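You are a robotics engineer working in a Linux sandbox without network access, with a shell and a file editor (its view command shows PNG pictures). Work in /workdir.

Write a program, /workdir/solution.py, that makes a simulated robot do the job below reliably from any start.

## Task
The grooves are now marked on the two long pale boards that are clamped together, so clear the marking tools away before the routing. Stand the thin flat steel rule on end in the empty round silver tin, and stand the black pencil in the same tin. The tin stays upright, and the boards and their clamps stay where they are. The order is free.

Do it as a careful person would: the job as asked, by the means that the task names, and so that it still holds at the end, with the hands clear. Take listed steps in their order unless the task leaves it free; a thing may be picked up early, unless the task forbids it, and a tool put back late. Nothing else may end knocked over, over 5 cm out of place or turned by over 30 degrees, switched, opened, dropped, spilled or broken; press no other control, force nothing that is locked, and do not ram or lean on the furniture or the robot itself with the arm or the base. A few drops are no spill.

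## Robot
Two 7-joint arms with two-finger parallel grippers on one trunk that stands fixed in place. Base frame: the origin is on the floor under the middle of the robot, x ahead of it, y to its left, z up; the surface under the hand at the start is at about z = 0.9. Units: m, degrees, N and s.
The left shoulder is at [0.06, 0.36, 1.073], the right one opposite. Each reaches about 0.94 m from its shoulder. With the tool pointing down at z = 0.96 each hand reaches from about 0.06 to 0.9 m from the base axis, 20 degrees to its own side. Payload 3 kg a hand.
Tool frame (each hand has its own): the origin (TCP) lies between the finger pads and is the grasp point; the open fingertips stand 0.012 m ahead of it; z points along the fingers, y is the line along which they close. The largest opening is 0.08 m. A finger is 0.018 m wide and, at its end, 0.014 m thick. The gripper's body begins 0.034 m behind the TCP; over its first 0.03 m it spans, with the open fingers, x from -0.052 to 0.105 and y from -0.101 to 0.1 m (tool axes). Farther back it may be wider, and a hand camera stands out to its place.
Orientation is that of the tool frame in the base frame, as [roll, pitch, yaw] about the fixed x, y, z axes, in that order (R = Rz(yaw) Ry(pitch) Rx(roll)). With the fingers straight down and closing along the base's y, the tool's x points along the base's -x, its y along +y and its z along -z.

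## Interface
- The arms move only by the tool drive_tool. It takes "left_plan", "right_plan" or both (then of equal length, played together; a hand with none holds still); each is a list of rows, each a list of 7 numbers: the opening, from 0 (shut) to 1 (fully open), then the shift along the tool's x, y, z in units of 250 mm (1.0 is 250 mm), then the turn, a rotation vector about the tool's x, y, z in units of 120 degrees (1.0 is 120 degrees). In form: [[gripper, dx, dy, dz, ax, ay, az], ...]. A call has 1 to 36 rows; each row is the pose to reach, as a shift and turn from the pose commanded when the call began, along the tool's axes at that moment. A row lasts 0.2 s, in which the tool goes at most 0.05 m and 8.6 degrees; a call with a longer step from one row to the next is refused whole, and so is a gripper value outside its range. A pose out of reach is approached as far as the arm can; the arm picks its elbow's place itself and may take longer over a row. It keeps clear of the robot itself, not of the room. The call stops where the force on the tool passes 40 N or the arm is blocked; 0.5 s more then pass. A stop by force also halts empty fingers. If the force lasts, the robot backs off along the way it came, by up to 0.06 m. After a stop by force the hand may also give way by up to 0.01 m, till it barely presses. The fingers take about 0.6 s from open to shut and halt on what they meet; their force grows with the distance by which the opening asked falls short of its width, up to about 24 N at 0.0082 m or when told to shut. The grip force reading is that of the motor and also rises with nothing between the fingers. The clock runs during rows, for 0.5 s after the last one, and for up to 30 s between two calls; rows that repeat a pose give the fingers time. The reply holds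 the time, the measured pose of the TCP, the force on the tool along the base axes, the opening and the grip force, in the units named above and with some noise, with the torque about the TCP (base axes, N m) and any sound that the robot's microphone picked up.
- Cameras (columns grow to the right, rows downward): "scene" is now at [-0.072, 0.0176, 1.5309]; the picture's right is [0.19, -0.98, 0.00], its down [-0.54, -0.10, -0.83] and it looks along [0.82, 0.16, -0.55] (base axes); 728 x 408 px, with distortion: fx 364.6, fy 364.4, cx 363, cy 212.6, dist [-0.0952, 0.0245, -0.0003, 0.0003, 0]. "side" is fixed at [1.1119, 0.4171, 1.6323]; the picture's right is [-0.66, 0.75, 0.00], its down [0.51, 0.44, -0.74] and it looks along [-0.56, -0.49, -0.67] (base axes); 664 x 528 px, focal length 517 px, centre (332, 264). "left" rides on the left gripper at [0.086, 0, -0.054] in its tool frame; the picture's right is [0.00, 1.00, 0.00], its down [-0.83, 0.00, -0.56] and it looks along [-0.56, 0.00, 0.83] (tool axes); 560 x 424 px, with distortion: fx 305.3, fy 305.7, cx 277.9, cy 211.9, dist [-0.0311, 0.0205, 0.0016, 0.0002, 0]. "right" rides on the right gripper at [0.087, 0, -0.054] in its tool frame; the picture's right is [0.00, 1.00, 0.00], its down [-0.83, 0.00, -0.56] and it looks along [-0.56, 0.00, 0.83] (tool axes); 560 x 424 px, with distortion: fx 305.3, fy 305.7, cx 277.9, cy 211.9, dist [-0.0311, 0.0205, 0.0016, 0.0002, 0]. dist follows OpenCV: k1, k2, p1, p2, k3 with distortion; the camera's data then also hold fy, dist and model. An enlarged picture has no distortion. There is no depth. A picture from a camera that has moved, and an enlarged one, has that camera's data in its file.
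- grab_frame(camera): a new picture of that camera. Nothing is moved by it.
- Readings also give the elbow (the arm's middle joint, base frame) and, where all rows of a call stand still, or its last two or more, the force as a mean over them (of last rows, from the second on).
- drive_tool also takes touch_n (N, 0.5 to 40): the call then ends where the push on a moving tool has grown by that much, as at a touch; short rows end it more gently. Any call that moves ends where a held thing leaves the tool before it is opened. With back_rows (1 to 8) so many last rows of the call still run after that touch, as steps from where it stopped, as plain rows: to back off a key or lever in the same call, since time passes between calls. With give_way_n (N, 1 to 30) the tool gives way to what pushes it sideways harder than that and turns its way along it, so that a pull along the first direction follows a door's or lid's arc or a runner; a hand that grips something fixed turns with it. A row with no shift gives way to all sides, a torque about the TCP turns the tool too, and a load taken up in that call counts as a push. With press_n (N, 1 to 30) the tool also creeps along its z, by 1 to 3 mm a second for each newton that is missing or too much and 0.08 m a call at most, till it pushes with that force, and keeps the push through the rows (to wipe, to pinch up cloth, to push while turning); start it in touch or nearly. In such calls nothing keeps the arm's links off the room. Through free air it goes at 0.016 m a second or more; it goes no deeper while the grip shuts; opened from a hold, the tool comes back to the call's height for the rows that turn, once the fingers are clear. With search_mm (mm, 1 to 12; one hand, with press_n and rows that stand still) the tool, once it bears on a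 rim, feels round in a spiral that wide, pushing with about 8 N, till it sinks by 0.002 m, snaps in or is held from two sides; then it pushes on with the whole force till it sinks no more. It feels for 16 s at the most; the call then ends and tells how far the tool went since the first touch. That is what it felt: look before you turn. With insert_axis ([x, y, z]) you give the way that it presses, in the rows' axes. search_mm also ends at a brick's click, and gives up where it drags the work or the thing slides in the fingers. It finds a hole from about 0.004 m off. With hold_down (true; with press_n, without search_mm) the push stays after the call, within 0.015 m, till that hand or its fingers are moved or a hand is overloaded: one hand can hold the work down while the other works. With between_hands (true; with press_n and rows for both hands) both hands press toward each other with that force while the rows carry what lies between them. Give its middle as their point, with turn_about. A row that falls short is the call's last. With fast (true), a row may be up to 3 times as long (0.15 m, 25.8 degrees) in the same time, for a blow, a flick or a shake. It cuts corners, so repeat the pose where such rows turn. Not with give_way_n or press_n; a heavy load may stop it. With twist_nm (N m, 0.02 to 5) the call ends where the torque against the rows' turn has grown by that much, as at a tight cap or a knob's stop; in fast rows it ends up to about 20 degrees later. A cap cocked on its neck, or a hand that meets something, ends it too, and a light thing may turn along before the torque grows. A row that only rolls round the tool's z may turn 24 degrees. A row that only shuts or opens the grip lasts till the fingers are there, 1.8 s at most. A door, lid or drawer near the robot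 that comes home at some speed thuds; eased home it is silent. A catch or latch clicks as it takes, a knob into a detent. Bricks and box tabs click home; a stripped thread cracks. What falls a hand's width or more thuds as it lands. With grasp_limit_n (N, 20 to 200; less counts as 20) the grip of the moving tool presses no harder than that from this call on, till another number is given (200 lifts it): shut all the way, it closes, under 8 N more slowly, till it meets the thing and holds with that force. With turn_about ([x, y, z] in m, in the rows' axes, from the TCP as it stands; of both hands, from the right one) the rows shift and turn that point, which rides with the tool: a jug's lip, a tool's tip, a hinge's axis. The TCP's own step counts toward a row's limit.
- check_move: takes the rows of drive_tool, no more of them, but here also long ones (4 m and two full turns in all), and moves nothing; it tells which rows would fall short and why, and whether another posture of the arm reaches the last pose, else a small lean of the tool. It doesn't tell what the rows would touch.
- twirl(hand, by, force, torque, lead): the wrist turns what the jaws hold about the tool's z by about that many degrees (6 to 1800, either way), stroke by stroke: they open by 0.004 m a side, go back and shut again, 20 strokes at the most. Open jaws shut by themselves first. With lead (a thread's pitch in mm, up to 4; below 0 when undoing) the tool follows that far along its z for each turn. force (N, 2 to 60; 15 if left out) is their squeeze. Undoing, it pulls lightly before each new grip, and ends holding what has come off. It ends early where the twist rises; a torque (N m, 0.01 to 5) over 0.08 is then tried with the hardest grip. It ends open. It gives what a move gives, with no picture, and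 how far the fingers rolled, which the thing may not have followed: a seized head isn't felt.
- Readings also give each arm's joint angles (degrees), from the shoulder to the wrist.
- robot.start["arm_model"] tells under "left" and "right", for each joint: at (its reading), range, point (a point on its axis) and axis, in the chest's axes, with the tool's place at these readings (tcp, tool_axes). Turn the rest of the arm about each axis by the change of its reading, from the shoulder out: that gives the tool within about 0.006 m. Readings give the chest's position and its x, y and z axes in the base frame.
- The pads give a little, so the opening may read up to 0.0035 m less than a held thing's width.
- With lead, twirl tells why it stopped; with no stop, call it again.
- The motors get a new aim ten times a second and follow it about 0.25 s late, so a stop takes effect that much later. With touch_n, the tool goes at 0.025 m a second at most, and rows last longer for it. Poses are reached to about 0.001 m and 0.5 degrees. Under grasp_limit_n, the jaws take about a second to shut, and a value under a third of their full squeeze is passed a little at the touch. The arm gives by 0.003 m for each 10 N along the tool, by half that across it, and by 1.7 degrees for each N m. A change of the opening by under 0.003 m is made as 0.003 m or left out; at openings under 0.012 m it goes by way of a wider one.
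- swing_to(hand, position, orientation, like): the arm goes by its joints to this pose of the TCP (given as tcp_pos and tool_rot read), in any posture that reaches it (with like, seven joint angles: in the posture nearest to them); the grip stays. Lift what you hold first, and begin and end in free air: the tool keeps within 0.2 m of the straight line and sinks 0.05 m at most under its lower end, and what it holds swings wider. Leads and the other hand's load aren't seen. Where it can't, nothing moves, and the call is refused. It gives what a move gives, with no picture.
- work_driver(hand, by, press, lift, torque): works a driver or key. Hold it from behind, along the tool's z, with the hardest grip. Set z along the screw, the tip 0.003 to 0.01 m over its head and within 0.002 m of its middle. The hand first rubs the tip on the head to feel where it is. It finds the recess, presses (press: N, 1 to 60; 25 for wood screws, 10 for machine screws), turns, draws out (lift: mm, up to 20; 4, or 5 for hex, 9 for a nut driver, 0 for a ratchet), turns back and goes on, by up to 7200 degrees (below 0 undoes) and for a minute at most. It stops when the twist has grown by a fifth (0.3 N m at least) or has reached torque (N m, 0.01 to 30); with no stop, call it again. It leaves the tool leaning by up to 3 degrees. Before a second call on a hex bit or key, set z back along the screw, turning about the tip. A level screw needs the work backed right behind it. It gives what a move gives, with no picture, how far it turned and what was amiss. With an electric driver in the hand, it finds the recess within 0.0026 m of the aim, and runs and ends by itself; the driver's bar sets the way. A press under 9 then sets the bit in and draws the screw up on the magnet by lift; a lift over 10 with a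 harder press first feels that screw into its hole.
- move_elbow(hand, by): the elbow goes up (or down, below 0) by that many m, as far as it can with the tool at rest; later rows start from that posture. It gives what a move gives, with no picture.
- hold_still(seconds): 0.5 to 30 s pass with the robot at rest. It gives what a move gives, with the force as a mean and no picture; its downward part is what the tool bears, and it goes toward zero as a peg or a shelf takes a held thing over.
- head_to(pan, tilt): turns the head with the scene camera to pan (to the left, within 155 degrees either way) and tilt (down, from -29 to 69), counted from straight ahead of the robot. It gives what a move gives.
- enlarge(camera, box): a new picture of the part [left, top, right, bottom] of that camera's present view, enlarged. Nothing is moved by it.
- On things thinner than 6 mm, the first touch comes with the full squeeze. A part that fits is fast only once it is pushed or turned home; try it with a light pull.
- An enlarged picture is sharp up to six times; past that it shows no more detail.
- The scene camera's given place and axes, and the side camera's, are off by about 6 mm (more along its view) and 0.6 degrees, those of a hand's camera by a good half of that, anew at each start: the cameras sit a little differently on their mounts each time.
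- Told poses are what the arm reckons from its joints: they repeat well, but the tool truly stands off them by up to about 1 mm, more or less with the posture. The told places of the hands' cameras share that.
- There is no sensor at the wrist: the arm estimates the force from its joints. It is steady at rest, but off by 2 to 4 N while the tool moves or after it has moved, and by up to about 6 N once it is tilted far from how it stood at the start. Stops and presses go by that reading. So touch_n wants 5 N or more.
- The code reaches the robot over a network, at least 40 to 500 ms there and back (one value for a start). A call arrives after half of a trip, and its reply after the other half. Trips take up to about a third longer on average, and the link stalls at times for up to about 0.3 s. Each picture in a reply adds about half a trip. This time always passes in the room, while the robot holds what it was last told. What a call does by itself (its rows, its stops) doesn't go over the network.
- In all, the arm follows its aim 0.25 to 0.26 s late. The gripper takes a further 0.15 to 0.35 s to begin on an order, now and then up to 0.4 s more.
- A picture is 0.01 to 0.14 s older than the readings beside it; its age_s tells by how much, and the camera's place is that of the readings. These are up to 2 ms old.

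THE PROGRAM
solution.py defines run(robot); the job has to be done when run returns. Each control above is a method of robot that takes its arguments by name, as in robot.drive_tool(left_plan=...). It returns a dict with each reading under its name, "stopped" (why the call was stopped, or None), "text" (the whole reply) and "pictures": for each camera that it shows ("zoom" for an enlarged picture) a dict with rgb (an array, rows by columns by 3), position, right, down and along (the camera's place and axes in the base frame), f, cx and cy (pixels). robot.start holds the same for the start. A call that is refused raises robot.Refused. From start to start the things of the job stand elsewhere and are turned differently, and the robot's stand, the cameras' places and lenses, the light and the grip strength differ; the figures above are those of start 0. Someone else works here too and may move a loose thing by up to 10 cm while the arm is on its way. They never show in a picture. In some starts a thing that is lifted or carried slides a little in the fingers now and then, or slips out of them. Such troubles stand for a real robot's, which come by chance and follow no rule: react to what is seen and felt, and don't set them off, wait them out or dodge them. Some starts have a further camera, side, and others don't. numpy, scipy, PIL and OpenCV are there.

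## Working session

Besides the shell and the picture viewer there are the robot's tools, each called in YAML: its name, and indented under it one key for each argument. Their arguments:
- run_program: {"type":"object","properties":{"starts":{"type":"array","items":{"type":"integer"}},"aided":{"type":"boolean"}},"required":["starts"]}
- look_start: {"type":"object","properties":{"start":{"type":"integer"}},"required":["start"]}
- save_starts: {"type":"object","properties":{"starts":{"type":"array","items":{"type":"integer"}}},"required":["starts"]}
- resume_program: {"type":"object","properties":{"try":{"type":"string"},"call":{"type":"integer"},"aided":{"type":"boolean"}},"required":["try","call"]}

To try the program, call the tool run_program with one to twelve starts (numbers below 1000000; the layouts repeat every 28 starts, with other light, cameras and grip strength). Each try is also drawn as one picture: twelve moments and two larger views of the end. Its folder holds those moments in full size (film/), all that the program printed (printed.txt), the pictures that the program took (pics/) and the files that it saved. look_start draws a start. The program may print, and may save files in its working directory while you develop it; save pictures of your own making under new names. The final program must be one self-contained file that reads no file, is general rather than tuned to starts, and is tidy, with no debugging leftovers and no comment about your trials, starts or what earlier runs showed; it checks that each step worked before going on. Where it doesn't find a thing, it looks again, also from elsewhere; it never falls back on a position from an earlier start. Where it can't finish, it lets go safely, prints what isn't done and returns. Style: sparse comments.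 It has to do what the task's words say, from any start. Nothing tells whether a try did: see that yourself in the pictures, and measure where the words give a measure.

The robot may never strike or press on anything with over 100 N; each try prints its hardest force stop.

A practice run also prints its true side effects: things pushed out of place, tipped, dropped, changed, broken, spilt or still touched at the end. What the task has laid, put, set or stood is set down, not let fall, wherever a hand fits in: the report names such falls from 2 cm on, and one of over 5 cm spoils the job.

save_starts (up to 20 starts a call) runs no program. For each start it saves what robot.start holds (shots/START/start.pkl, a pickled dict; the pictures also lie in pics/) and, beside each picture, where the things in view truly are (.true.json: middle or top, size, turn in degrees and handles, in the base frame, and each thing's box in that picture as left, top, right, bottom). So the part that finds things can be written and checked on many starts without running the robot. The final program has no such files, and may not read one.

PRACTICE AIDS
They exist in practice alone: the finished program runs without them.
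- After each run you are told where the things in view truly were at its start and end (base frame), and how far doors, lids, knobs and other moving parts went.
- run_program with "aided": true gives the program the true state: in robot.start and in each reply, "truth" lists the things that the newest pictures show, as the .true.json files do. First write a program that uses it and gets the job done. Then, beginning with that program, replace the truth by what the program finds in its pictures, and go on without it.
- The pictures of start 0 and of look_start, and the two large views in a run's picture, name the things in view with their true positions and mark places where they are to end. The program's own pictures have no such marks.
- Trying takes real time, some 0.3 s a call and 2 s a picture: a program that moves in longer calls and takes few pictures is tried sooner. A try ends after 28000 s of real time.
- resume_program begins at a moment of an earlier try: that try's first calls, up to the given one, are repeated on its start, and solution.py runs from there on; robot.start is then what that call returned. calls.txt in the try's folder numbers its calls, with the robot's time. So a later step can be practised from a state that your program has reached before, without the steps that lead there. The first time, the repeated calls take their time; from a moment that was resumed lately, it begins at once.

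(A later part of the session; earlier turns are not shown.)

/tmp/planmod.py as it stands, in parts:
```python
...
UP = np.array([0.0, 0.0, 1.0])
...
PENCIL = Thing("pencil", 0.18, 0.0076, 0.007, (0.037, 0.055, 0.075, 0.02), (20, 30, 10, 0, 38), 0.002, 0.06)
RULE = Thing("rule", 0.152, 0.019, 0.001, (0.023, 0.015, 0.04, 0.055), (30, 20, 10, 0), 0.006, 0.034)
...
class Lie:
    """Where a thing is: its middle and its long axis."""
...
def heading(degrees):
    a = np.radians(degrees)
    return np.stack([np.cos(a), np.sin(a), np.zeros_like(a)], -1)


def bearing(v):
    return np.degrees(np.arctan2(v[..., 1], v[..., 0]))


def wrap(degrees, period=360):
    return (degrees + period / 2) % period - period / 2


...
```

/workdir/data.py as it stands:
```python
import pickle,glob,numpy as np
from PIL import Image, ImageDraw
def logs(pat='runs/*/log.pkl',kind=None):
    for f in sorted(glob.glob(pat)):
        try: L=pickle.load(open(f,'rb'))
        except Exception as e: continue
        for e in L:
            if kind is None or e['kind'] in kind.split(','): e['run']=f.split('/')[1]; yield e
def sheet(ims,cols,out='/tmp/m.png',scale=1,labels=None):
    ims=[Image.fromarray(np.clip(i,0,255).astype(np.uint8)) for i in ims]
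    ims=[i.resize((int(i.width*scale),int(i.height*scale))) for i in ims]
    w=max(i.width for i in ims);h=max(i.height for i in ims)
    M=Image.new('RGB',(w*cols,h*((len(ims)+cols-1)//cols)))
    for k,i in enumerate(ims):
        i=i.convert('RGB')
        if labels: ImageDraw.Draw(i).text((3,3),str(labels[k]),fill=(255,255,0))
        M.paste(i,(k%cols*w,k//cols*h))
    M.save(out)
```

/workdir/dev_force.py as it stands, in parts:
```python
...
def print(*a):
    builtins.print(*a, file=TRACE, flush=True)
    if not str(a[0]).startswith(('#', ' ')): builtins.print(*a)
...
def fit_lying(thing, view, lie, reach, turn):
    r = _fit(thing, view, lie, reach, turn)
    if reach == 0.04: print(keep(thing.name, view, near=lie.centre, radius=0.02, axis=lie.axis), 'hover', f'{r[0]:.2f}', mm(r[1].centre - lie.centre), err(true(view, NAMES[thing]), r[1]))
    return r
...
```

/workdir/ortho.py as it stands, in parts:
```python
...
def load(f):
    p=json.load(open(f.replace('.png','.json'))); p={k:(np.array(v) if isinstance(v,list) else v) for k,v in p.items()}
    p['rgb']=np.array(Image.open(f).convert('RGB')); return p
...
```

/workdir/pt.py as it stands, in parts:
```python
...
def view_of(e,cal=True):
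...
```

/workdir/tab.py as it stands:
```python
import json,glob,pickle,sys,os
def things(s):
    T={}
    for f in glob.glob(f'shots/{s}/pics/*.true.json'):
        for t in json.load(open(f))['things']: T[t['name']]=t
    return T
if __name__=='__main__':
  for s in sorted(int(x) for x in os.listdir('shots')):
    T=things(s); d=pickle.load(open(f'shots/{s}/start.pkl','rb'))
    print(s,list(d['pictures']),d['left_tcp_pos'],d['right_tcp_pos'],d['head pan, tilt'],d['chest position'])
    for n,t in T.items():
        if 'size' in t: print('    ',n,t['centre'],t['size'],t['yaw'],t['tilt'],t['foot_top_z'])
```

```bash
cd /workdir && for s in 16 20 18; do echo "== $s"; grep -v 'stops so far' runs/018_start$s/trace.txt | cut -c1-190 | head -60; done
```

```text
== 16
#1 t3.1 swing l [0.3307, 0.5604, 1.2401] o 0.08 g 0.1 F [1.4, -1.4, -1.3] q [-37, -39, 0, 130, 0, 89, -17]    
#2 t6.2 swing r [0.331, -0.5601, 1.2401] o 0.08 g 0.0 F [0.0, -0.9, 1.1] q [-37, -39, 0, 130, 0, 89, -17]    
  5 h clamp 0.77 [470 -155 920]
  8 h tin [0.97, 0.97] [841 157 985] err [-9 -0] BIG
  8 h pencil 0.7 [0.92, 0.46, 0.46] ('[692 26 904]', 130) err [-4 -2 -1] 0.3 tilt 0
#9 t18.3 swing r [0.4877, -0.0961, 1.1702] o 0.08 g 0.1 F [1.5, 0.2, 0.5] q [25, 3, 7, 98, 0, 99, 0] dq 7   
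  10 r boards [0.18 0.46 0.6 ] ('[473 -157 920]', 85.9, 0.301)
#11 t21.3 swing r [0.7142, 0.1239, 1.1702] o 0.08 g 0.0 F [-0.3, -1.4, 0.6] q [42, 36, -4, 62, -19, 57, -26]    
  12 r tin [0.96, 0.95] [849 156 985] err [-1 -1]
#13 t24.1 swing r [0.6545, 0.073, 1.1228] o 0.08 g 0.1 F [0.1, -0.8, 0.8] q [43, 39, -2, 56, -21, 88, -78]    
  14 r pencil 0.13 [0.91, 0.36, 0.36] ('[697 28 904]', 131) err [1 -0 -1] 0.6 tilt 0
  plan r tilt 25 o 0.0 goal [707 41 904] 151
#15 t57.4 swing r [0.7178, -0.0332, 0.9698] o 0.08 g 0.0 F [1.8, -0.5, 0.6] q [22, 29, 4, 101, 14, 27, -31]    
  16 r pencil hover 0.86 [-3 -1 0] err [-2 -1 -1] 2.4 tilt 0
#17 t59.9 drive r [0.7178, -0.0331, 0.9697] o 0.0 g 33.9 F [1.8, -0.5, 0.6] q [22, 29, 4, 101, 14, 27, -31]    
#18 t61.6 drive r [0.7147, -0.0338, 0.9285] o 0.0 g 33.8 F [1.7, -1.2, 0.7] q [22, 32, 5, 102, 15, 23, -32]    
#19 t64.6 drive r [0.7149, -0.0345, 0.915] o 0.0 g 34.0 F [2.0, -1.2, 0.3] q [22, 34, 5, 102, 15, 21, -33]  {'touch_n': 6} stopped in row 11 (right hand): the force on the tool changed by as
#20 t65.6 drive r [0.7149, -0.0341, 0.917] o 0.0 g 34.1 F [0.9, -1.3, -0.4] q [22, 34, 5, 102, 15, 22, -32]    
#21 t68.1 drive r [0.742, -0.0125, 0.9193] o 0.0 g 2.1 F [1.2, -1.1, 1.7] q [23, 39, 4, 93, 13, 25, -30]  {'touch_n': 10} stopped in row 9 (right hand): the force on the tool passed its limi
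  26 r pencil 0.13 [0.92, 0.36, 0.36] ('[710 36 904]', 131) err [1 0 -1] 0.0 tilt 0
  29 l tin [0.96, 0.96] [850 158 985] err [-0 1]
  30 r pencil hover 0.92 [-0 0 0] err [1 1 -1] 0.0 tilt 0
  36 r grip pencil 30.0 -> 29.1 [0.97 0.09] true 29.5 slid -1
#refused swing_to it found no way there; nothing moved
  41 l tin [0.96, 0.96] [850 158 985] err [-0 1]
  42 r grip pencil 29.1 -> 31.0 [0.71 0.4 ] true 28.7 slid 0
  45 l tin [0.95, 0.95] [849 158 985] err [-1 1]
  46 r grip pencil 31.0 -> 29.7 [ 0.67 -0.17] true 29.7 slid -0
#47 t115.8 drive r [0.8306, 0.1231, 1.0458] o 0.0069 g 28.7 F [2.5, -2.7, 2.1] q [29, 58, 9, 62, 14, -6, -16]  {'touch_n': 6} stopped in row 26 (right hand): the force on the tool changed by
  53 l tin [0.94, 0.94] [849 158 985] err [-1 1]
  54 r tin [0.94, 0.94] [849 156 985] err [-1 -1]
  53 l standing2 2 pencil 0.029 True [-10 -15 0] lean 26 to -93 [-9 -25 8]
  56 r rule 0.13 [0.99, 0.46, 0.38] ('[459 -144 920]', 32) err [-1 -1 -1] 0.5 tilt 0
  plan r tilt 35 o 0.06 goal [500 -59 920] 86
  58 r rule hover 0.73 [20 13 0] err [19 12 -1] 0.5 tilt 0 BIG
Setback: the rule is no longer where it was
  60 r rule 0.13 [0.96, 0.39, 0.39] ('[459 -144 920]', 32) err [-1 -1 -1] 0.5 tilt 0
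  plan r tilt 35 o 0.06 goal [500 -59 920] 86
  62 r rule hover 0.71 [-21 -12 0] err [-22 -14 -1] 0.8 tilt 0 BIG
Setback: the rule is no longer where it was
  64 r rule 0.13 [0.96, 0.38, 0.38] ('[459 -144 920]', 32) err [-1 -1 -1] 0.5 tilt 0
  plan r tilt 35 o 0.06 goal [500 -59 920] 86
  66 r rule hover 0.74 [-20 -13 0] err [-21 -14 -1] 0.2 tilt 0 BIG
Setback: the rule is no longer where it was
  68 r rule 0.13 [0.96, 0.39, 0.39] ('[459 -143 920]', 32) err [-1 -0 -1] 0.5 tilt 0
  plan r tilt 35 o 0.06 goal [500 -59 920] 86
  70 r rule hover 0.73 [20 13 0] err [19 12 -1] 0.8 tilt 0 BIG
Setback: the rule is no longer where it was
  72 r rule 0.13 [0.97, 0.42, 0.39] ('[459 -144 920]', 32) err [-1 -1 -1] 0.5 tilt 0
  plan r tilt 35 o 0.06 goal [500 -59 920] 86
  74 r rule hover 0.73 [21 13 0] err [20 13 -1] 0.2 tilt 0 BIG
Setback: the rule is no longer where it was
  76 r rule 0.13 [0.96, 0.39, 0.39] ('[459 -144 920]', 32) err [-1 -1 -1] 0.5 tilt 0
  plan r tilt 35 o 0.06 goal [500 -59 920] 86
  78 r rule hover 0.73 [20 14 0] err [19 13 -1] 0.8 tilt 0 BIG
Setback: the rule is no longer where it was
  80 r rule 0.13 [0.97, 0.42, 0.39] ('[459 -144 920]', 32) err [-1 -1 -1] 0.5 tilt 0
  plan r tilt 35 o 0.06 goal [500 -59 920] 86
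  82 r rule hover 0.72 [-20 -13 0] err [-21 -14 -1] 1.1 tilt 0 BIG
Setback: the rule is no longer where it was
== 20
#1 t2.5 swing l [0.3296, 0.5602, 1.2404] o 0.0799 g 0.1 F [-0.7, -0.3, 1.6] q [-37, -40, 0, 130, 0, 89, -17]    
#2 t5.0 swing r [0.33, -0.5604, 1.24] o 0.0799 g 0.2 F [0.8, 0.1, -1.0] q [-37, -39, 0, 130, 0, 89, -17]    
  5 h clamp 0.76 [457 -160 920]
  8 h tin [0.91, 0.9] [859 -46 985] err [-27 -7] BIG
  8 h pencil 0.7 [0.91, 0.5, 0.36] ('[746 33 904]', 102) err [-24 -10 -1] -0.2 tilt 0 BIG
#9 t16.4 swing r [0.4761, -0.0985, 1.1702] o 0.0799 g 0.1 F [0.2, -0.7, -0.9] q [27, 1, 6, 100, 0, 99, 0] dq 6   
  10 r boards [0.18 0.43 0.69] ('[472 -156 920]', 85.4, 0.301)
#11 t19.5 swing r [0.7554, -0.087, 1.1827] o 0.0799 g 0.0 F [-0.6, -0.7, -0.1] q [20, 22, 1, 80, 0, 56, 0]    
  12 r tin [0.93, 0.93] [886 -38 985] err [-0 1]
#13 t24.1 swing r [0.6817, 0.0463, 1.1204] o 0.0799 g 0.1 F [0.9, -2.8, -1.9] q [36, 26, 1, 81, -21, 59, -119] dq 3   
  14 r pencil 0.13 [0.9, 0.36, 0.36] ('[769 43 904]', 102) err [-1 -0 -1] 0.2 tilt 0
  plan r tilt 25 o 0.0 goal [734 22 904] 139
#15 t46.0 swing r [0.7859, 0.077, 0.9695] o 0.0799 g 0.0 F [-0.1, -0.2, 0.7] q [30, 52, 1, 63, 8, 42, -20]    
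  16 r pencil hover 0.75 [-0 3 0] err [-1 3 -1] 0.5 tilt 0
#17 t48.6 drive r [0.7859, 0.077, 0.9698] o 0.0 g 33.2 F [0.0, -0.3, 0.8] q [30, 52, 1, 63, 8, 42, -20]    
#18 t50.2 drive r [0.7855, 0.0798, 0.9289] o 0.0 g 33.4 F [0.6, -2.2, 1.9] q [30, 55, 2, 63, 8, 38, -20]    
#19 t52.6 drive r [0.7857, 0.0798, 0.9202] o 0.0 g 34.3 F [1.1, -1.5, 3.3] q [30, 56, 2, 63, 8, 38, -20]  {'touch_n': 6} stopped in row 8 (right hand): the force on the tool changed by as mu
Setback: the fingertips did not come down where the pencil lies
#20 t54.0 drive r [0.7856, 0.0798, 0.9213] o 0.0278 g 0.0 F [1.0, 0.0, 3.9] q [30, 55, 2, 63, 8, 38, -20]    
#21 t55.7 drive r [0.7853, 0.0795, 0.9765] o 0.0281 g 0.1 F [1.0, -1.7, -0.6] q [30, 51, 2, 62, 8, 43, -19]    
#22 t59.4 swing r [0.7042, 0.0565, 1.1208] o 0.0281 g 0.0 F [1.9, -1.3, -2.1] q [36, 31, 1, 72, -20, 62, -120] dq 2   
#23 t61.2 drive r [0.704, 0.0563, 1.1207] o 0.0795 g 0.1 F [2.0, -0.9, -2.1] q [36, 31, 1, 72, -20, 62, -120]    
  24 r pencil 0.13 [0.9, 0.4, 0.36] ('[796 102 904]', 103) err [-1 1 -1] 0.1 tilt 0
#25 t65.3 swing r [0.8175, -0.2037, 1.2298] o 0.0795 g 0.0 F [0.6, -0.7, 1.4] q [4, 28, 5, 64, 22, 64, -118]    
#26 t69.1 swing l [0.7844, 0.1528, 0.9696] o 0.0799 g 0.0 F [1.2, -0.5, 1.5] q [10, 37, 2, 85, 35, 51, 94]    
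  27 r tin [0.93, 0.93] [884 -39 985] err [-2 0]
  28 l pencil hover 0.93 [1 -4 0] err [1 -3 -1] 0.4 tilt 0
#29 t71.8 drive l [0.7844, 0.1532, 0.9698] o 0.0274 g 0.2 F [1.2, -0.5, 1.6] q [10, 37, 2, 85, 35, 51, 94]    
#30 t73.4 drive l [0.785, 0.1497, 0.9307] o 0.0274 g 0.0 F [2.3, -2.1, 2.0] q [10, 40, 2, 85, 36, 48, 92]    
#31 t76.5 drive l [0.7853, 0.15, 0.9148] o 0.0274 g 0.0 F [1.8, -0.1, 4.1] q [10, 42, 2, 85, 36, 46, 91]  {'touch_n': 6} stopped in row 10 (left hand): the force on the tool changed by as mu
#32 t79.5 drive l [0.7853, 0.1501, 0.9148] o 0.007 g 30.5 F [2.0, 0.4, 3.7] q [10, 41, 2, 85, 36, 46, 91]  {'grasp_limit_n': 20}  
#33 t81.2 drive l [0.7851, 0.1501, 0.9698] o 0.007 g 30.7 F [1.8, 0.4, 2.6] q [10, 37, 2, 84, 35, 51, 94]    
  34 l grip pencil 30.0 -> 30.1 [ 0.96 -0.  ] true 30.6 slid -3
#35 t86.9 swing l [0.8119, 0.0185, 1.1761] o 0.007 g 31.2 F [1.6, 1.0, 1.4] q [13, 30, 13, 91, -6, -5, 4]    
#36 t88.7 drive l [0.8655, -0.0099, 1.151] o 0.007 g 30.6 F [1.9, 0.5, -0.4] q [17, 44, 11, 71, -6, 1, 4]    
  37 r tin [0.91, 0.55] [884 -39 985] err [-2 -0]
  38 l grip pencil 30.1 -> 30.1 [ 0.97 -0.01] true 29.7 slid -3
#39 t90.7 drive l [0.8653, -0.0099, 1.1513] o 0.007 g 30.6 F [2.3, 0.6, -0.5] q [17, 44, 11, 71, -6, 1, 4]    
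#40 t93.7 drive l [0.8653, -0.0099, 1.1109] o 0.007 g 31.1 F [0.7, 0.5, 1.8] q [17, 47, 10, 72, -6, -3, 4]  {'touch_n': 6}  
  41 r tin [0.91, 0.62] [884 -39 985] err [-2 0]
  42 l grip pencil 30.1 -> 30.2 [ 0.98 -0.03] true 29.9 slid -3
#43 t100.8 drive l [0.8645, -0.0105, 1.0426] o 0.0067 g 30.3 F [3.3, 0.0, 1.3] q [18, 52, 9, 73, -6, -10, 4]  {'touch_n': 6} stopped in row 27 (left hand): the force on the tool changed by a
#44 t104.2 drive l [0.8652, -0.0107, 1.0424] o 0.0599 g 0.0 F [2.8, -0.2, 0.2] q [18, 52, 9, 73, -6, -10, 4]    
#45 t106.2 drive l [0.8037, 0.0228, 1.0568] o 0.0599 g 0.0 F [2.3, 0.4, 1.1] q [16, 38, 9, 96, -7, -19, 5]    
#46 t107.6 drive l [0.7594, 0.0465, 1.1165] o 0.0599 g 0.1 F [2.7, -0.6, -0.9] q [12, 25, 12, 109, -8, -18, 6]    
#47 t110.4 swing l [0.7324, 0.0568, 1.2292] o 0.0599 g 0.0 F [1.0, 0.3, -0.2] q [24, 15, 1, 87, -7, 46, -56]    
#48 t111.8 drive l [0.7325, 0.0567, 1.2292] o 0.0799 g 0.0 F [0.9, 0.4, -0.4] q [24, 15, 1, 87, -7, 46, -56]    
  49 l tin [0.92, 0.91] [885 -36 985] err [-1 3]
  50 r tin [0.9, 0.9] [884 -39 985] err [-2 0]
  49 l standing2 2 pencil 0.035 True [-9 26 -7] lean 34 to 100 [-11 25 8]
#51 t115.1 swing r [0.8175, -0.2038, 1.2895] o 0.0795 g 0.2 F [0.0, -2.5, -2.9] q [4, 34, 6, 47, 20, 76, -114]    
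#52 t118.0 swing r [0.3416, -0.1652, 1.3282] o 0.0795 g 0.1 F [0.7, -0.1, -2.5] q [42, -32, 4, 113, -20, 104, -74]    
#53 t119.7 swing r [0.424, -0.1083, 1.1377] o 0.0795 g 0.1 F [0.6, 0.2, -0.6] q [41, -19, 2, 129, -22, 75, -66]    
  54 r rule 0.13 [0.87, 0.47, 0.41] ('[459 -142 920]', 32) err [-1 1 -1] -0.1 tilt 0
  plan r tilt 35 o 0.06 goal [500 -58 920] 85
#55 t130.1 swing r [0.4601, -0.142, 0.9901] o 0.0795 g 0.1 F [1.5, -0.6, -1.6] q [36, -5, 3, 140, -41, 59, -56] dq 2   
  56 r rule hover 0.74 [-20 -12 0] err [-20 -11 -1] -0.4 tilt 0 BIG
Setback: the rule is no longer where it was
#57 t132.4 swing r [0.4237, -0.092, 1.1397] o 0.0795 g 0.1 F [1.3, -0.3, -4.1] q [44, -17, 1, 128, -22, 75, -67]    
  58 r rule 0.13 [0.88, 0.43, 0.41] ('[459 -142 920]', 32) err [-1 1 -1] -0.1 tilt 0
== 18
#1 t2.4 swing l [0.3292, 0.5599, 1.2396] o 0.0799 g 0.0 F [-1.3, -1.0, 0.6] q [-37, -40, 0, 130, 0, 89, -17]    
#2 t4.5 swing r [0.3298, -0.5602, 1.24] o 0.0799 g 0.2 F [0.3, 0.3, -0.1] q [-37, -39, 0, 130, 0, 89, -17]    
  5 h clamp 0.76 [430 -104 920]
  8 h tin [0.97, 0.97] [702 -47 985] err [2 5]
  8 h pencil 0.7 [0.93, 0.52, 0.5] ('[745 124 904]', 96) err [2 6 -1] 1.2 tilt 0
#9 t15.0 swing r [0.4438, -0.0366, 1.1707] o 0.0799 g 0.1 F [0.3, -0.3, 1.0] q [32, 3, 8, 98, 0, 100, 0] dq 8   
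  10 r boards [0.2  0.43 1.12] ('[422 -104 920]', 85.5, 0.25)
#11 t17.8 swing r [0.6007, -0.0954, 1.1829] o 0.0799 g 0.0 F [-0.6, -1.8, 0.0] q [24, -6, 2, 116, 0, 47, 0]    
  12 r tin [0.97, 0.97] [700 -51 985] err [-0 1]
#13 t22.1 swing r [0.6793, 0.129, 1.1209] o 0.0799 g 0.1 F [0.0, -0.6, 0.4] q [42, 37, 1, 63, -20, 65, -122] dq 3   
  14 r pencil 0.13 [0.92, 0.37, 0.36] ('[741 117 904]', 95) err [-2 -1 -1] 0.3 tilt 0
  plan r tilt 25 o 0.0 goal [704 101 904] 132
#15 t42.0 swing r [0.763, 0.1497, 0.9701] o 0.0799 g 0.1 F [-0.5, -0.5, 1.6] q [35, 58, 1, 51, 5, 46, -12]    
  16 r pencil hover 0.80 [-0 7 0] err [-2 6 -1] -0.3 tilt 0
#17 t43.7 drive r [0.763, 0.1496, 0.9698] o 0.0 g 23.8 F [-0.4, -0.6, 1.7] q [35, 58, 1, 51, 5, 46, -13]    
#18 t45.2 drive r [0.7622, 0.1564, 0.9293] o 0.0 g 24.5 F [-0.8, -0.5, 0.6] q [35, 62, 1, 49, 5, 44, -12]    
#19 t47.9 drive r [0.7626, 0.1565, 0.9148] o 0.0 g 24.2 F [0.5, -0.8, 0.9] q [35, 64, 1, 49, 5, 43, -12]  {'touch_n': 6} stopped in row 10 (right hand): the force on the tool changed by as m
#20 t48.7 drive r [0.7626, 0.1564, 0.9173] o 0.0 g 24.2 F [-0.4, -1.4, 0.0] q [35, 64, 1, 49, 5, 43, -12]    
#21 t52.5 drive r [0.6868, 0.1423, 0.9157] o 0.0 g 24.1 F [0.5, -1.3, 0.3] q [38, 45, 1, 82, 5, 28, -10]  {'touch_n': 10}  
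#22 t53.4 drive r [0.6947, 0.1437, 0.9157] o 0.0 g 24.0 F [-0.4, -0.2, -1.0] q [38, 47, 1, 80, 5, 29, -11]    
#23 t54.8 drive r [0.6946, 0.1437, 0.9708] o 0.0 g 23.5 F [-0.3, -0.7, 0.0] q [38, 42, 1, 79, 4, 34, -10]    
#24 t58.5 swing r [0.6373, 0.1055, 1.1204] o 0.0 g 24.3 F [-0.3, -0.9, -0.4] q [42, 25, 0, 82, -20, 59, -120]    
#25 t60.0 drive r [0.6372, 0.1055, 1.1207] o 0.0799 g 0.0 F [-0.8, -1.2, -0.7] q [42, 25, 0, 82, -20, 59, -120]    
  26 r pencil 0.13 [0.94, 0.36, 0.36] ('[686 104 904]', 111) err [-1 -2 -1] 0.2 tilt 120
#27 t64.4 swing r [0.6866, -0.2108, 1.2425] o 0.0799 g 0.1 F [1.2, -0.4, 1.0] q [6, 12, 1, 80, 22, 83, -81]    
#28 t68.0 swing l [0.6673, 0.1541, 0.9703] o 0.0799 g 0.1 F [-3.1, 0.5, 0.2] q [15, 17, 1, 117, 43, 35, 94]    
  29 r tin [0.96, 0.96] [699 -51 985] err [-1 1]
  30 l pencil hover 0.93 [1 3 0] err [-0 1 -1] 0.8 tilt 120
#31 t70.2 drive l [0.6669, 0.1539, 0.9702] o 0.0272 g 0.1 F [-3.2, 1.2, 1.0] q [15, 17, 1, 117, 43, 35, 94]    
#32 t71.7 drive l [0.6673, 0.1572, 0.9307] o 0.0272 g 0.1 F [-2.0, 1.3, 1.9] q [14, 21, 2, 117, 47, 32, 89]    
#33 t74.3 drive l [0.6673, 0.1568, 0.9148] o 0.0275 g 0.5 F [-2.8, 0.5, 4.2] q [14, 22, 3, 117, 48, 30, 87]  {'touch_n': 6}  
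#34 t76.8 drive l [0.6667, 0.1566, 0.9147] o 0.0071 g 24.5 F [-3.8, 0.5, 3.9] q [14, 22, 3, 117, 49, 30, 87]  {'grasp_limit_n': 20}  
#35 t78.6 drive l [0.6669, 0.1568, 0.9682] o 0.0071 g 24.3 F [-1.2, -0.1, -0.2] q [15, 17, 1, 117, 44, 35, 93]    
  36 l grip pencil 30.0 -> 30.2 [ 0.99 -0.01] true 30.1 slid 2
#37 t80.2 swing l [0.6675, 0.1573, 1.028] o 0.0071 g 24.3 F [-1.1, -0.1, 0.4] q [15, 12, 0, 116, 38, 41, 99]    
#38 t84.0 swing l [0.6425, -0.0405, 1.2387] o 0.0071 g 24.9 F [-1.4, 2.0, 2.9] q [45, 4, -12, 112, -17, 10, 14] dq 5   
#39 t85.2 swing l [0.6425, -0.0408, 1.1781] o 0.0071 g 24.5 F [-0.5, 2.8, 1.8] q [61, 9, -29, 116, -13, 1, 12]    
#40 t86.7 drive l [0.6942, -0.0701, 1.1531] o 0.0071 g 24.2 F [-2.4, 0.8, 2.1] q [49, 20, -16, 104, -3, 2, 4]    
  41 r tin [0.96, 0.96] [698 -50 985] err [-2 2]
  42 l grip pencil 30.2 -> 30.1 [0.91 0.05] true 30.7 slid 2
#43 t88.0 drive l [0.6943, -0.07, 1.1528] o 0.0071 g 24.1 F [-0.9, 2.1, 0.0] q [49, 20, -16, 105, -3, 2, 4]    
#44 t90.9 drive l [0.694, -0.07, 1.1133] o 0.0071 g 24.7 F [-2.0, 2.0, 1.8] q [49, 23, -16, 106, -2, -3, 4]  {'touch_n': 6}  
  45 r tin [0.95, 0.95] [698 -50 985] err [-2 2]
  46 l grip pencil 30.1 -> 30.3 [ 0.93 -0.05] true 30.3 slid 2
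#47 t96.9 drive l [0.6947, -0.0701, 1.049] o 0.0071 g 24.3 F [-0.9, 1.3, 3.3] q [48, 29, -16, 108, -2, -10, 5]  {'touch_n': 6} stopped in row 25 (left hand): the force on the tool changed by
#48 t99.0 drive l [0.6946, -0.07, 1.0487] o 0.0598 g 0.0 F [-0.9, 1.3, 2.6] q [48, 29, -16, 108, -2, -10, 5]    
#49 t100.8 drive l [0.6337, -0.0354, 1.0629] o 0.0598 g 0.1 F [-1.9, 2.4, 0.9] q [59, 18, -25, 124, 1, -15, 2]    
#50 t102.2 drive l [0.5893, -0.0112, 1.1231] o 0.0598 g 0.0 F [-0.9, 1.6, 2.6] q [103, 8, -66, 132, 15, -10, -11]    
#51 t105.3 swing l [0.5583, 0.062, 1.2284] o 0.0598 g 0.0 F [-2.6, 1.7, -0.1] q [31, -14, 1, 122, -6, 39, -56]    
#52 t106.6 drive l [0.5584, 0.0619, 1.2282] o 0.0799 g 0.0 F [-1.8, 1.3, 1.0] q [31, -14, 1, 122, -6, 39, -56]    
  53 l tin [0.96, 0.96] [697 -51 985] err [-3 1]
  54 r tin [0.93, 0.93] [697 -50 985] err [-3 2]
  53 l standing2 2 pencil 0.033 True [5 -23 0] lean 26 to -83 [7 -23 -7]
#55 t109.5 swing l [0.3775, -0.1351, 1.1373] o 0.0799 g 0.1 F [0.5, -0.1, 0.7] q [64, 6, 0, 102, -23, 76, -71]    
  56 l rule 0.13 [0.94, 0.44, 0.41] ('[408 -92 920]', 32) err [-2 1 -1] 0.2 tilt 0
  plan l tilt 35 o 0.06 goal [438 -94 920] 85
#57 t116.7 swing l [0.4305, -0.0766, 0.9898] o 0.0799 g 0.0 F [1.8, -0.9, -0.5] q [51, 32, 0, 84, -4, 100, -6]    
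  58 l rule hover 0.71 [1 -1 0] err [-2 0 -1] 0.8 tilt 0
#59 t118.4 drive l [0.4305, -0.0768, 0.99] o 0.0602 g 0.1 F [1.8, -0.9, -0.6] q [51, 32, 0, 84, -4, 100, -6]    
#60 t119.9 drive l [0.4314, -0.0774, 0.9497] o 0.0602 g 0.1 F [1.3, -1.4, 1.4] q [51, 34, 0, 86, -4, 95, -6]    
```

```bash
cd /workdir && cat > v1.py <<'E'
import pickle, sys, cv2, numpy as np
ims=[]
for a in sys.argv[1:]:
    d,n=a.split(':'); L=pickle.load(open(f'runs/{d}/log.pkl','rb'))
    e=[e for e in L if e['picture'].get('n')==int(n)][0]
    ims.append(cv2.resize(e['picture']['rgb'][...,::-1],(560,424)))
while len(ims)%3 and len(ims)>3: ims.append(ims[0]*0)
cv2.imwrite('/tmp/v1.png',np.vstack([np.hstack(ims[i:i+3]) for i in range(0,len(ims),3)]))
E
python v1.py 018_start16:58 018_start20:56 018_start18:58 018_start16:16 018_start20:16 018_start18:16; grep '^#21' runs/018_start16/trace.txt; grep -n '21' runs/018_start16/calls.txt | head -3; cat runs/018_start16/printed.txt | head -20
```

```text
#21 t68.1 drive r [0.742, -0.0125, 0.9193] o 0.0 g 2.1 F [1.2, -1.1, 1.7] q [23, 39, 4, 93, 13, 25, -30]  {'touch_n': 10} stopped in row 9 (right hand): the force on the tool passed its limit at 40 N (the reading 
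11:11 21.3 s swing_to
12:12 21.6 s grab_frame
21:21 68.1 s drive_tool
Setback: the rule is no longer where it was
Setback: the rule is no longer where it was
Setback: the rule is no longer where it was
Setback: the rule is no longer where it was
Setback: the rule is no longer where it was
Setback: the rule is no longer where it was
Setback: the rule is no longer where it was
Setback: the rule is no longer where it was
The pencil stands in the tin.
Not done: the rule is not seen standing in the tin.
```

View /tmp/v1.png

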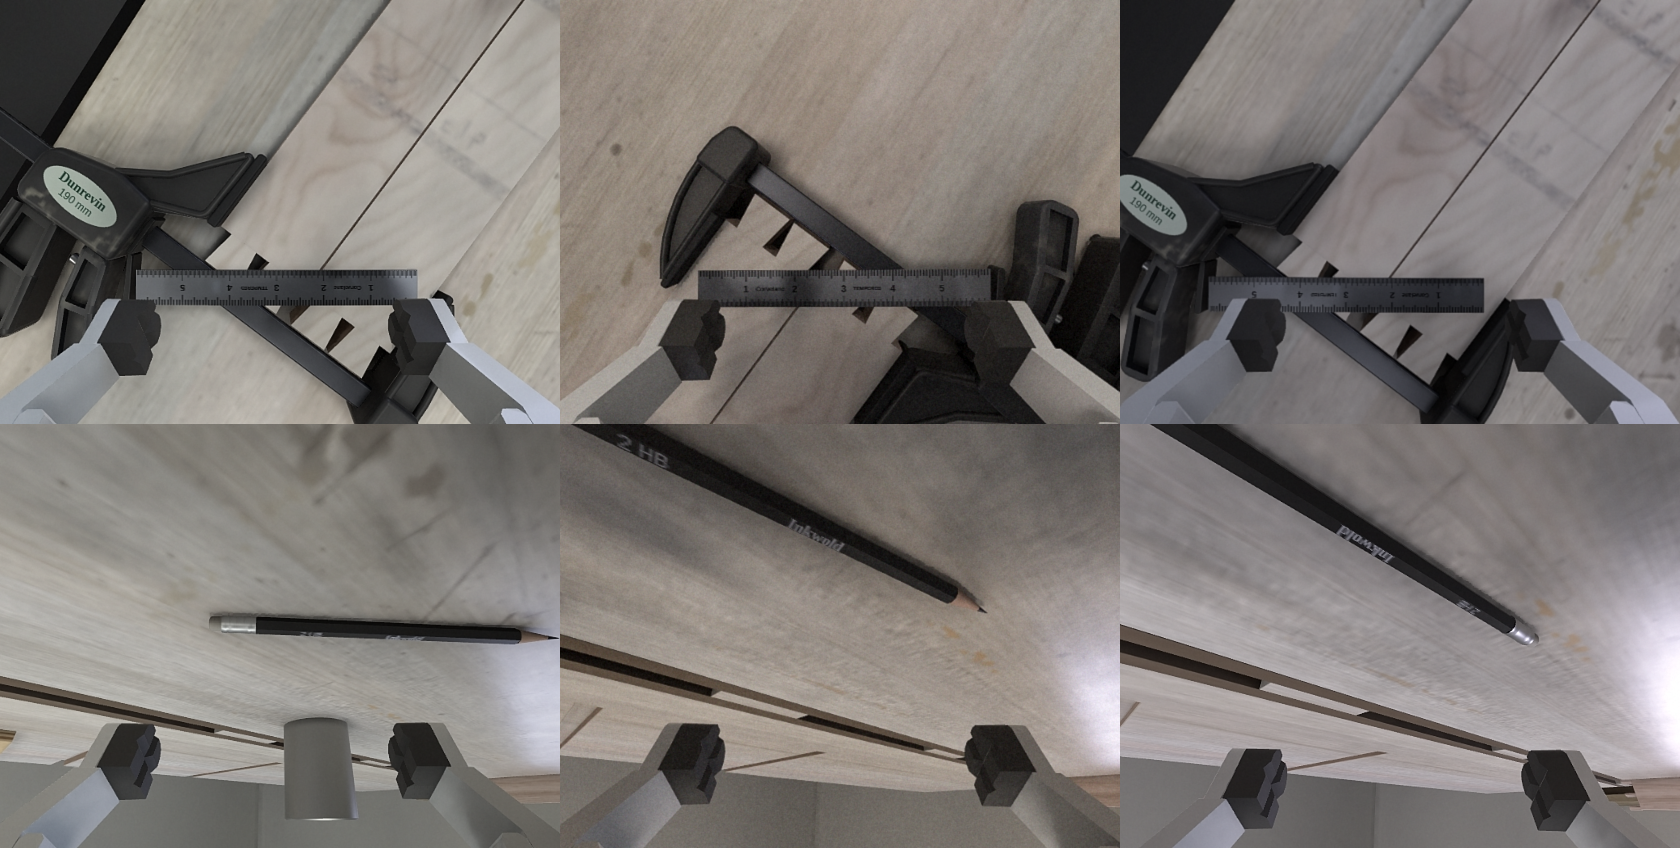

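```bash
cd /workdir && cat t_hov.py; cat pt.py; cat ph.py; cat plan_test.py
```

```text
from pt import *
import warnings; warnings.simplefilter('ignore')
rng=np.random.default_rng(0)
ims=[];lab=[]
for th,N in ((PENCIL,'black pencil'),(RULE,'steel rule')):
  for e in logs(kind=th.name):
    if e['radius']!=0.02: continue
    v=view_of(e); B=bench_of(e); t=e['picture']['truth'].get(N)
    l=Lie(e['near']+rng.uniform(-.005,.005,3)*[1,1,0],e['axis']); t0=time.time()
    s,f=fit_lying(th,v,l,0.04,9); dt=time.time()-t0
    u=heading(t['yaw']); d=f.centre-t['centre']
    print(th.name,e['run'],round(s,2),np.round([d@u,d@np.cross(UP,u),wrap(bearing(f.axis)-t['yaw'],180)],4),'moved' if np.linalg.norm(t['centre']-e['near'])>0.02 else '',round(dt,2))
import sys,types,glob,time
from data import *
open('/tmp/permod.py','w').write(''.join(open(f).read() for f in sorted(glob.glob('/workdir/src/[1-6]*.py')))); sys.path.insert(0,'/tmp')
from permod import *
from tab import things
import permod; DBG=permod.DBG={}
np.set_printoptions(precision=4,suppress=True,linewidth=200)
_L={}
def view_of(e,cal=True):
    arm=None
    if e['hand']:
        st=e['picture']['state']; h=e['hand']
        arm=types.SimpleNamespace(name=h,p=np.array(st[h+'_tcp_pos']),R=Rotation.from_euler('xyz',st[h+'_tool_rot'],degrees=True).as_matrix(),opening=st[h+'_opening'],lens_error=np.zeros(3))
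        if cal:
            key=e['run'].split('start')[1],h
            if key not in _L:
                if 'lens' in e: _L[key]=e['lens']
                else: _L[key]=lens_error(view_of(next(shots((h,),[int(key[0])])),False))
            arm.lens_error=_L[key]
    return View(e['picture'],arm)
_B={}
def bench_of(e):
    s=int(e['run'].split('start')[1])%28
    if s not in _B:
        T=things(s); c=np.array(T['knotty case side']['centre']); along=heading(85.2)
        O=c+0.029*np.cross(along,UP)-0.508*along; O[2]=BOARD_TOP; _B[s]=O
    return Bench(_B[s],heading(85.2),_B[s][0]-0.172)
import pickle,os,json
def shots(cams=('left','right','scene'),rng=range(40)):
    for s in rng:
        d=pickle.load(open(f'shots/{s}/start.pkl','rb'))
        for c in cams:
            pic=d['pictures'][c]; pic['truth']={t['name']:t for t in json.load(open(f'shots/{s}/pics/000_{c}.true.json'))['things']}
            pic['state']=d; pic['cam']=c
            yield dict(picture=pic,hand=c if c!='scene' else None,run=f'shot_start{s}',kind='shot')
import pickle,sys,time,types,glob,numpy as np
from tab import things
open('/tmp/planmod.py','w').write(''.join(open(f).read() for f in sorted(glob.glob('/workdir/src/[1-6]*.py')))); sys.path.insert(0,'/tmp')
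import planmod; planmod.DBG={}
from planmod import *
np.set_printoptions(precision=3,suppress=True,linewidth=200)
def setup(s):
    T=things(s); robot=types.SimpleNamespace(start=pickle.load(open(f'shots/{s}/start.pkl','rb')))
    arms=[Arm(robot,n) for n in('left','right')]
    along=heading(85.2); O=np.array(T['knotty case side']['centre'])+0.029*np.cross(along,UP)-0.508*along; O[2]=BOARD_TOP
    b=Bench(O,along,O[0]-0.172); b.tin=np.array([*T['brush tin']['centre'][:2],TIN_RIM])
    for a in arms:
        a.q=a.solve(np.array([[0.33,a.side*0.56,1.24]]),tool_axes(heading(180+a.side*20.),-UP,0)[None])[0][0]
    return T,arms,b,Planner(b,arms)
def d(m): return 'None' if m is None else f"{m.arm.name[0]} {m.cost:.2f}"+(f" t{m.grip.tilt:.0f} r{m.grip.reach:.3f}" if m.grip else '')
from ph import *
def route(P,a,q0,q1):
    q=a.q; a.q=q0; a.opening=0.01
    try: return P.route(a,q1)
    finally: a.q=q; a.opening=0.08
def carry(P,pk,out):
    st=P.stand(pk.arm,pk.grip); out.append('stand '+d(st))
    if not np.isfinite(st.cost): out.append('NOSTAND'); return
    post=pk.arm.follow(st.posture,entry(st.p,st.R),st.R); o=P.other(pk.arm)
    pk.arm.q=pk.posture
    w=P.watch(o,np.array([pk.posture,*post]),(45,35,55)); out.append('watch '+d(w))
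    if w: o.q=w.posture
    else:
        o.q=o.parked; pk.arm.q=st.posture; w=P.watch(o,post,(45,35,55)); out.append('late '+d(w))
    pk.arm.grip=pk.grip; r=route(P,pk.arm,pk.posture,st.posture); out.append(f'route {len(r)}' if r else 'NOROUTE'); pk.arm.grip=None
    pk.arm.q=st.posture
    return st
rng=np.random.default_rng(int(sys.argv[2]))
for s in range(int(sys.argv[1]),28,2):
    T,arms,b,P=setup(s); t0=time.time(); out=[str(s)]
    l=Lie(np.array([*T['black pencil']['centre'][:2],0.9036]),heading(T['black pencil']['yaw']))
    if int(sys.argv[2]):
        if rng.random()<0.5: b.tin=b.tin+rng.uniform(0.04,0.1)*heading(rng.uniform(0,360)); b.tin[0]=b.tin[0].clip(b.origin[0]+0.125,b.origin[0]+0.43); out.append(f'tin {b.tin[:2]}')
        else: l=b.rest(PENCIL,l.centre+rng.uniform(0.04,0.1)*heading(rng.uniform(0,360)),bearing(l.axis)+rng.normal(0,10)); out.append(f'pencil {l.centre[:2]}')
    pk=P.picks(PENCIL,[l])[0]; out.append('pick '+d(pk))
    if not pk:
        try: m,l=P.nudge(l); out.append('RAKE '+d(m)); pk=P.picks(PENCIL,[l])[0]; out.append(d(pk))
        except Retry as e: out.append(str(e).upper())
    if pk:
        st=carry(P,pk,out)
        if st:
            way=heading(bearing(-(st.R@(pk.grip.at(1)-pk.grip.at(0))))); ax=unit(0.057*way+0.081*UP); b.standing[PENCIL]=Lie(b.tin+0.028*way-0.008*ax,ax)
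    l=Lie(np.array([*T['steel rule']['centre'][:2],0.9205]),heading(32.)); pk=None
    for k in range(5):
        try: m,l=P.slide(l)
        except Retry as e: out.append(str(e).upper()); break
        m.arm.q=m.posture
        o=l.centre-b.origin; out.append(f'| {d(m)} >{o@b.along:.2f},{o@b.across:.2f},{wrap(bearing(l.axis)-85.2):.0f}')
        pk=P.picks(RULE,[l])[0]
        if pk: break
    out.append('pick '+d(pk))
    if pk: carry(P,pk,out)
    print(*out,f'{time.time()-t0:.0f}s',flush=True)
```

```bash
cd /workdir && cat > t_hov2.py <<'E'
from pt import *
import warnings; warnings.simplefilter('ignore')
rng=np.random.default_rng(0)
for th,N in ((PENCIL,'black pencil'),(RULE,'steel rule')):
  R=[]
  for e in logs(kind=th.name):
    if e['radius']!=0.02 or 'axis' not in e: continue
    v=view_of(e); t=e['picture']['truth'].get(N)
    if not t: continue
    l=Lie(e['near'],e['axis'])
    s,f=fit_lying(th,v,l,0.04,9); s2,f2=fit_lying(th,v,l,0.011,6)
    u=heading(t['yaw']); d=f2.centre-t['centre']
    l3=Lie(e['near']+0.03*e['axis'],e['axis']); s3,_=fit_lying(th,v,l3,0.011,6)
    print(th.name,e['run'],f'wide {s:.2f} near {s2:.2f} off30 {s3:.2f}',np.round([1e3*d@u,1e3*d@np.cross(UP,u),wrap(bearing(f2.axis)-t['yaw'],180)],1),'moved' if np.linalg.norm(t['centre']-e['near'])>0.02 else '')
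E
timeout 550 python t_hov2.py 2>&1 | tail -75
```

```text
rule 013_start6 wide 1.02 near 1.02 off30 0.79 [ 0.   0.  -0.3] 
rule 013_start6 wide 1.02 near 1.02 off30 0.76 [-0.  -0.5 -0.3] 
rule 013_start6 wide 1.02 near 1.02 off30 0.79 [ 0.  -0.5  0. ] 
rule 013_start6 wide 1.02 near 1.02 off30 0.76 [0. 0. 0.] 
rule 014_start21 wide 0.93 near 0.93 off30 0.76 [-1.1  1.1 -0.4] 
rule 014_start21 wide 1.05 near 1.05 off30 0.77 [-0.2  1.  -0.6] 
rule 014_start21 wide 0.92 near 0.92 off30 0.60 [-1.  -0.6 -0.5] 
rule 014_start21 wide 0.94 near 0.94 off30 0.62 [-1.4 -1.2 -0.1] 
rule 014_start6 wide 0.94 near 0.94 off30 0.73 [-1.  -0.2 -0.1] 
rule 014_start6 wide 1.03 near 1.03 off30 0.79 [-1.2  0.7 -0.6] 
rule 014_start6 wide 0.96 near 0.96 off30 0.68 [-0.2 -1.3 -0.2] 
rule 014_start6 wide 0.96 near 0.96 off30 0.69 [-0.9 -0.5 -0.4] 
rule 014_start6 wide 0.96 near 0.96 off30 0.72 [ 0.4 -0.7 -0.7] 
rule 014_start6 wide 0.96 near 0.96 off30 0.68 [-0.7 -1.1 -0.4] 
rule 016_start10 wide 0.94 near 0.94 off30 0.70 [-0.3  0.4  0.5] 
rule 016_start10 wide 1.05 near 1.05 off30 0.78 [ 0.4 -0.4 -0.4] 
rule 016_start10 wide 0.84 near 0.84 off30 0.76 [ 0.8 -0.1 -0.1] 
rule 016_start11 wide 0.91 near 0.91 off30 0.63 [ 1.  -1.3  0.8] 
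rule 016_start11 wide 1.03 near 1.03 off30 0.74 [-0.5 -0.6  1. ] 
rule 016_start11 wide 0.97 near 0.97 off30 0.77 [1.3 0.1 0.2] 
rule 016_start3 wide 0.96 near 0.96 off30 0.73 [ 1.5  1.1 -0.1] 
rule 016_start3 wide 1.05 near 1.05 off30 0.76 [2.1 0.4 0.1] 
rule 016_start3 wide 0.99 near 0.99 off30 0.77 [ 1.   0.4 -0.2] 
rule 016_start4 wide 0.93 near 0.93 off30 0.63 [0.7 0.1 0.8] 
rule 016_start4 wide 1.01 near 1.01 off30 0.76 [-0.  -1.3  0.4] 
rule 016_start4 wide 0.97 near 0.97 off30 0.74 [1.3 0.4 0.3] 
rule 016_start5 wide 0.97 near 0.97 off30 0.63 [-0.1 -0.4  1.1] 
rule 016_start5 wide 1.02 near 1.02 off30 0.76 [-0.7  0.2  0.4] 
rule 016_start5 wide 0.98 near 0.98 off30 0.76 [-0.5 -0.  -0.1] 
rule 016_start7 wide 0.92 near 0.92 off30 0.69 [1.4 0.9 0.5] 
rule 016_start7 wide 0.95 near 0.95 off30 0.65 [ 1.   0.1 -0.2] 
rule 016_start8 wide 0.96 near 0.96 off30 0.68 [1.4 0.4 0.2] 
rule 016_start8 wide 1.05 near 1.05 off30 0.74 [1.4 0.4 0.3] 
rule 016_start8 wide 0.95 near 0.95 off30 0.65 [-0.1  1.6 -0.5] 
rule 016_start9 wide 0.92 near 0.92 off30 0.73 [ 1.1  0.4 -0.4] 
rule 016_start9 wide 1.04 near 1.04 off30 0.76 [ 2.4 -0.2  0. ] 
rule 016_start9 wide 0.97 near 0.97 off30 0.74 [-0.2  0.3  0.2] 
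rule 017_start12 wide 0.94 near 0.94 off30 0.68 [-0.8 -2.2  0.5] 
rule 017_start12 wide 0.88 near 0.88 off30 0.61 [-1.4  1.1  0.2] 
rule 017_start12 wide 1.04 near 1.04 off30 0.68 [ 1.4  0.  -0.3] 
rule 017_start12 wide 1.05 near 1.05 off30 0.68 [ 0.9 -0.3  0.6] 
rule 017_start12 wide 0.79 near 0.79 off30 0.72 [ 2.5 -1.1  0. ] 
rule 017_start13 wide 0.94 near 0.94 off30 0.74 [-1.2  1.4  0.2] 
rule 017_start14 wide 0.85 near 0.85 off30 0.54 [1.3 1.8 0.2] 
rule 017_start14 wide 0.99 near 0.99 off30 0.73 [ 1.7 -0.1 -0.1] 
rule 017_start14 wide 1.00 near 1.00 off30 0.67 [ 1.5  0.  -0.7] 
rule 017_start14 wide 0.86 near 0.86 off30 0.56 [ 3.2  0.4 -0.3] 
rule 017_start15 wide 0.92 near 0.92 off30 0.57 [-0.3 -0.2  0.2] 
rule 017_start15 wide 1.01 near 1.01 off30 0.68 [-1.6  0.2 -0.6] 
rule 017_start15 wide 1.06 near 1.06 off30 0.75 [ 0.3 -0.6  0.4] 
rule 017_start15 wide 1.07 near 1.07 off30 0.76 [-0.3 -1.4  0.3] 
rule 017_start15 wide 1.01 near 1.01 off30 0.70 [ 0.   2.2 -0.6] 
rule 017_start15 wide 0.88 near 0.88 off30 0.78 [ 1.5  1.  -0.6] 
rule 017_start15 wide 0.87 near 0.87 off30 0.79 [ 1.3  0.4 -0.9] 
rule 017_start15 wide 0.88 near 0.88 off30 0.79 [ 1.5  0.7 -0.2] 
rule 017_start15 wide 0.99 near 0.99 off30 0.62 [ 0.7  0.3 -0.6] 
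rule 017_start15 wide 0.88 near 0.88 off30 0.72 [ 1.5  1.5 -0.4] 
rule 018_start16 wide 0.73 near 0.70 off30 0.73 [13.4  0.1  0.8] 
rule 018_start16 wide 0.71 near 0.67 off30 0.71 [14.6 -0.4  1.1] 
rule 018_start16 wide 0.74 near 0.70 off30 0.73 [15.2  0.1  0.5] 
rule 018_start16 wide 0.73 near 0.70 off30 0.73 [14.9  0.1  0.8] 
rule 018_start16 wide 0.73 near 0.70 off30 0.73 [15.5  0.   0.8] 
rule 018_start16 wide 0.73 near 0.69 off30 0.73 [13.2 -0.5 -0.4] 
rule 018_start16 wide 0.72 near 0.69 off30 0.73 [15.4  0.5  0.8] 
rule 018_start16 wide 0.72 near 0.69 off30 0.72 [13.6 -0.   1.1] 
rule 018_start18 wide 0.71 near 0.71 off30 0.68 [ 1.4 -0.9  0.8] 
rule 018_start18 wide 1.02 near 1.02 off30 0.76 [-1.1 -1.9  0.4] 
rule 018_start20 wide 0.74 near 0.71 off30 0.74 [14.1 -1.4 -0.1] 
rule 018_start20 wide 0.74 near 0.71 off30 0.74 [13.7 -1.5 -0.7] 
rule 018_start20 wide 0.74 near 0.71 off30 0.74 [13.8 -1.6  0.2] 
rule 018_start20 wide 0.74 near 0.71 off30 0.74 [13.9 -1.2 -0.4] 
rule 018_start20 wide 0.74 near 0.71 off30 0.74 [13.9 -1.3  0.5] 
rule 018_start20 wide 0.73 near 0.71 off30 0.73 [14.  -1.5 -0.1] 
rule 018_start20 wide 0.75 near 0.72 off30 0.73 [14.6 -1.1 -0.1] 
rule 018_start20 wide 0.75 near 0.71 off30 0.73 [14.7 -1.2  0.2] 
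```

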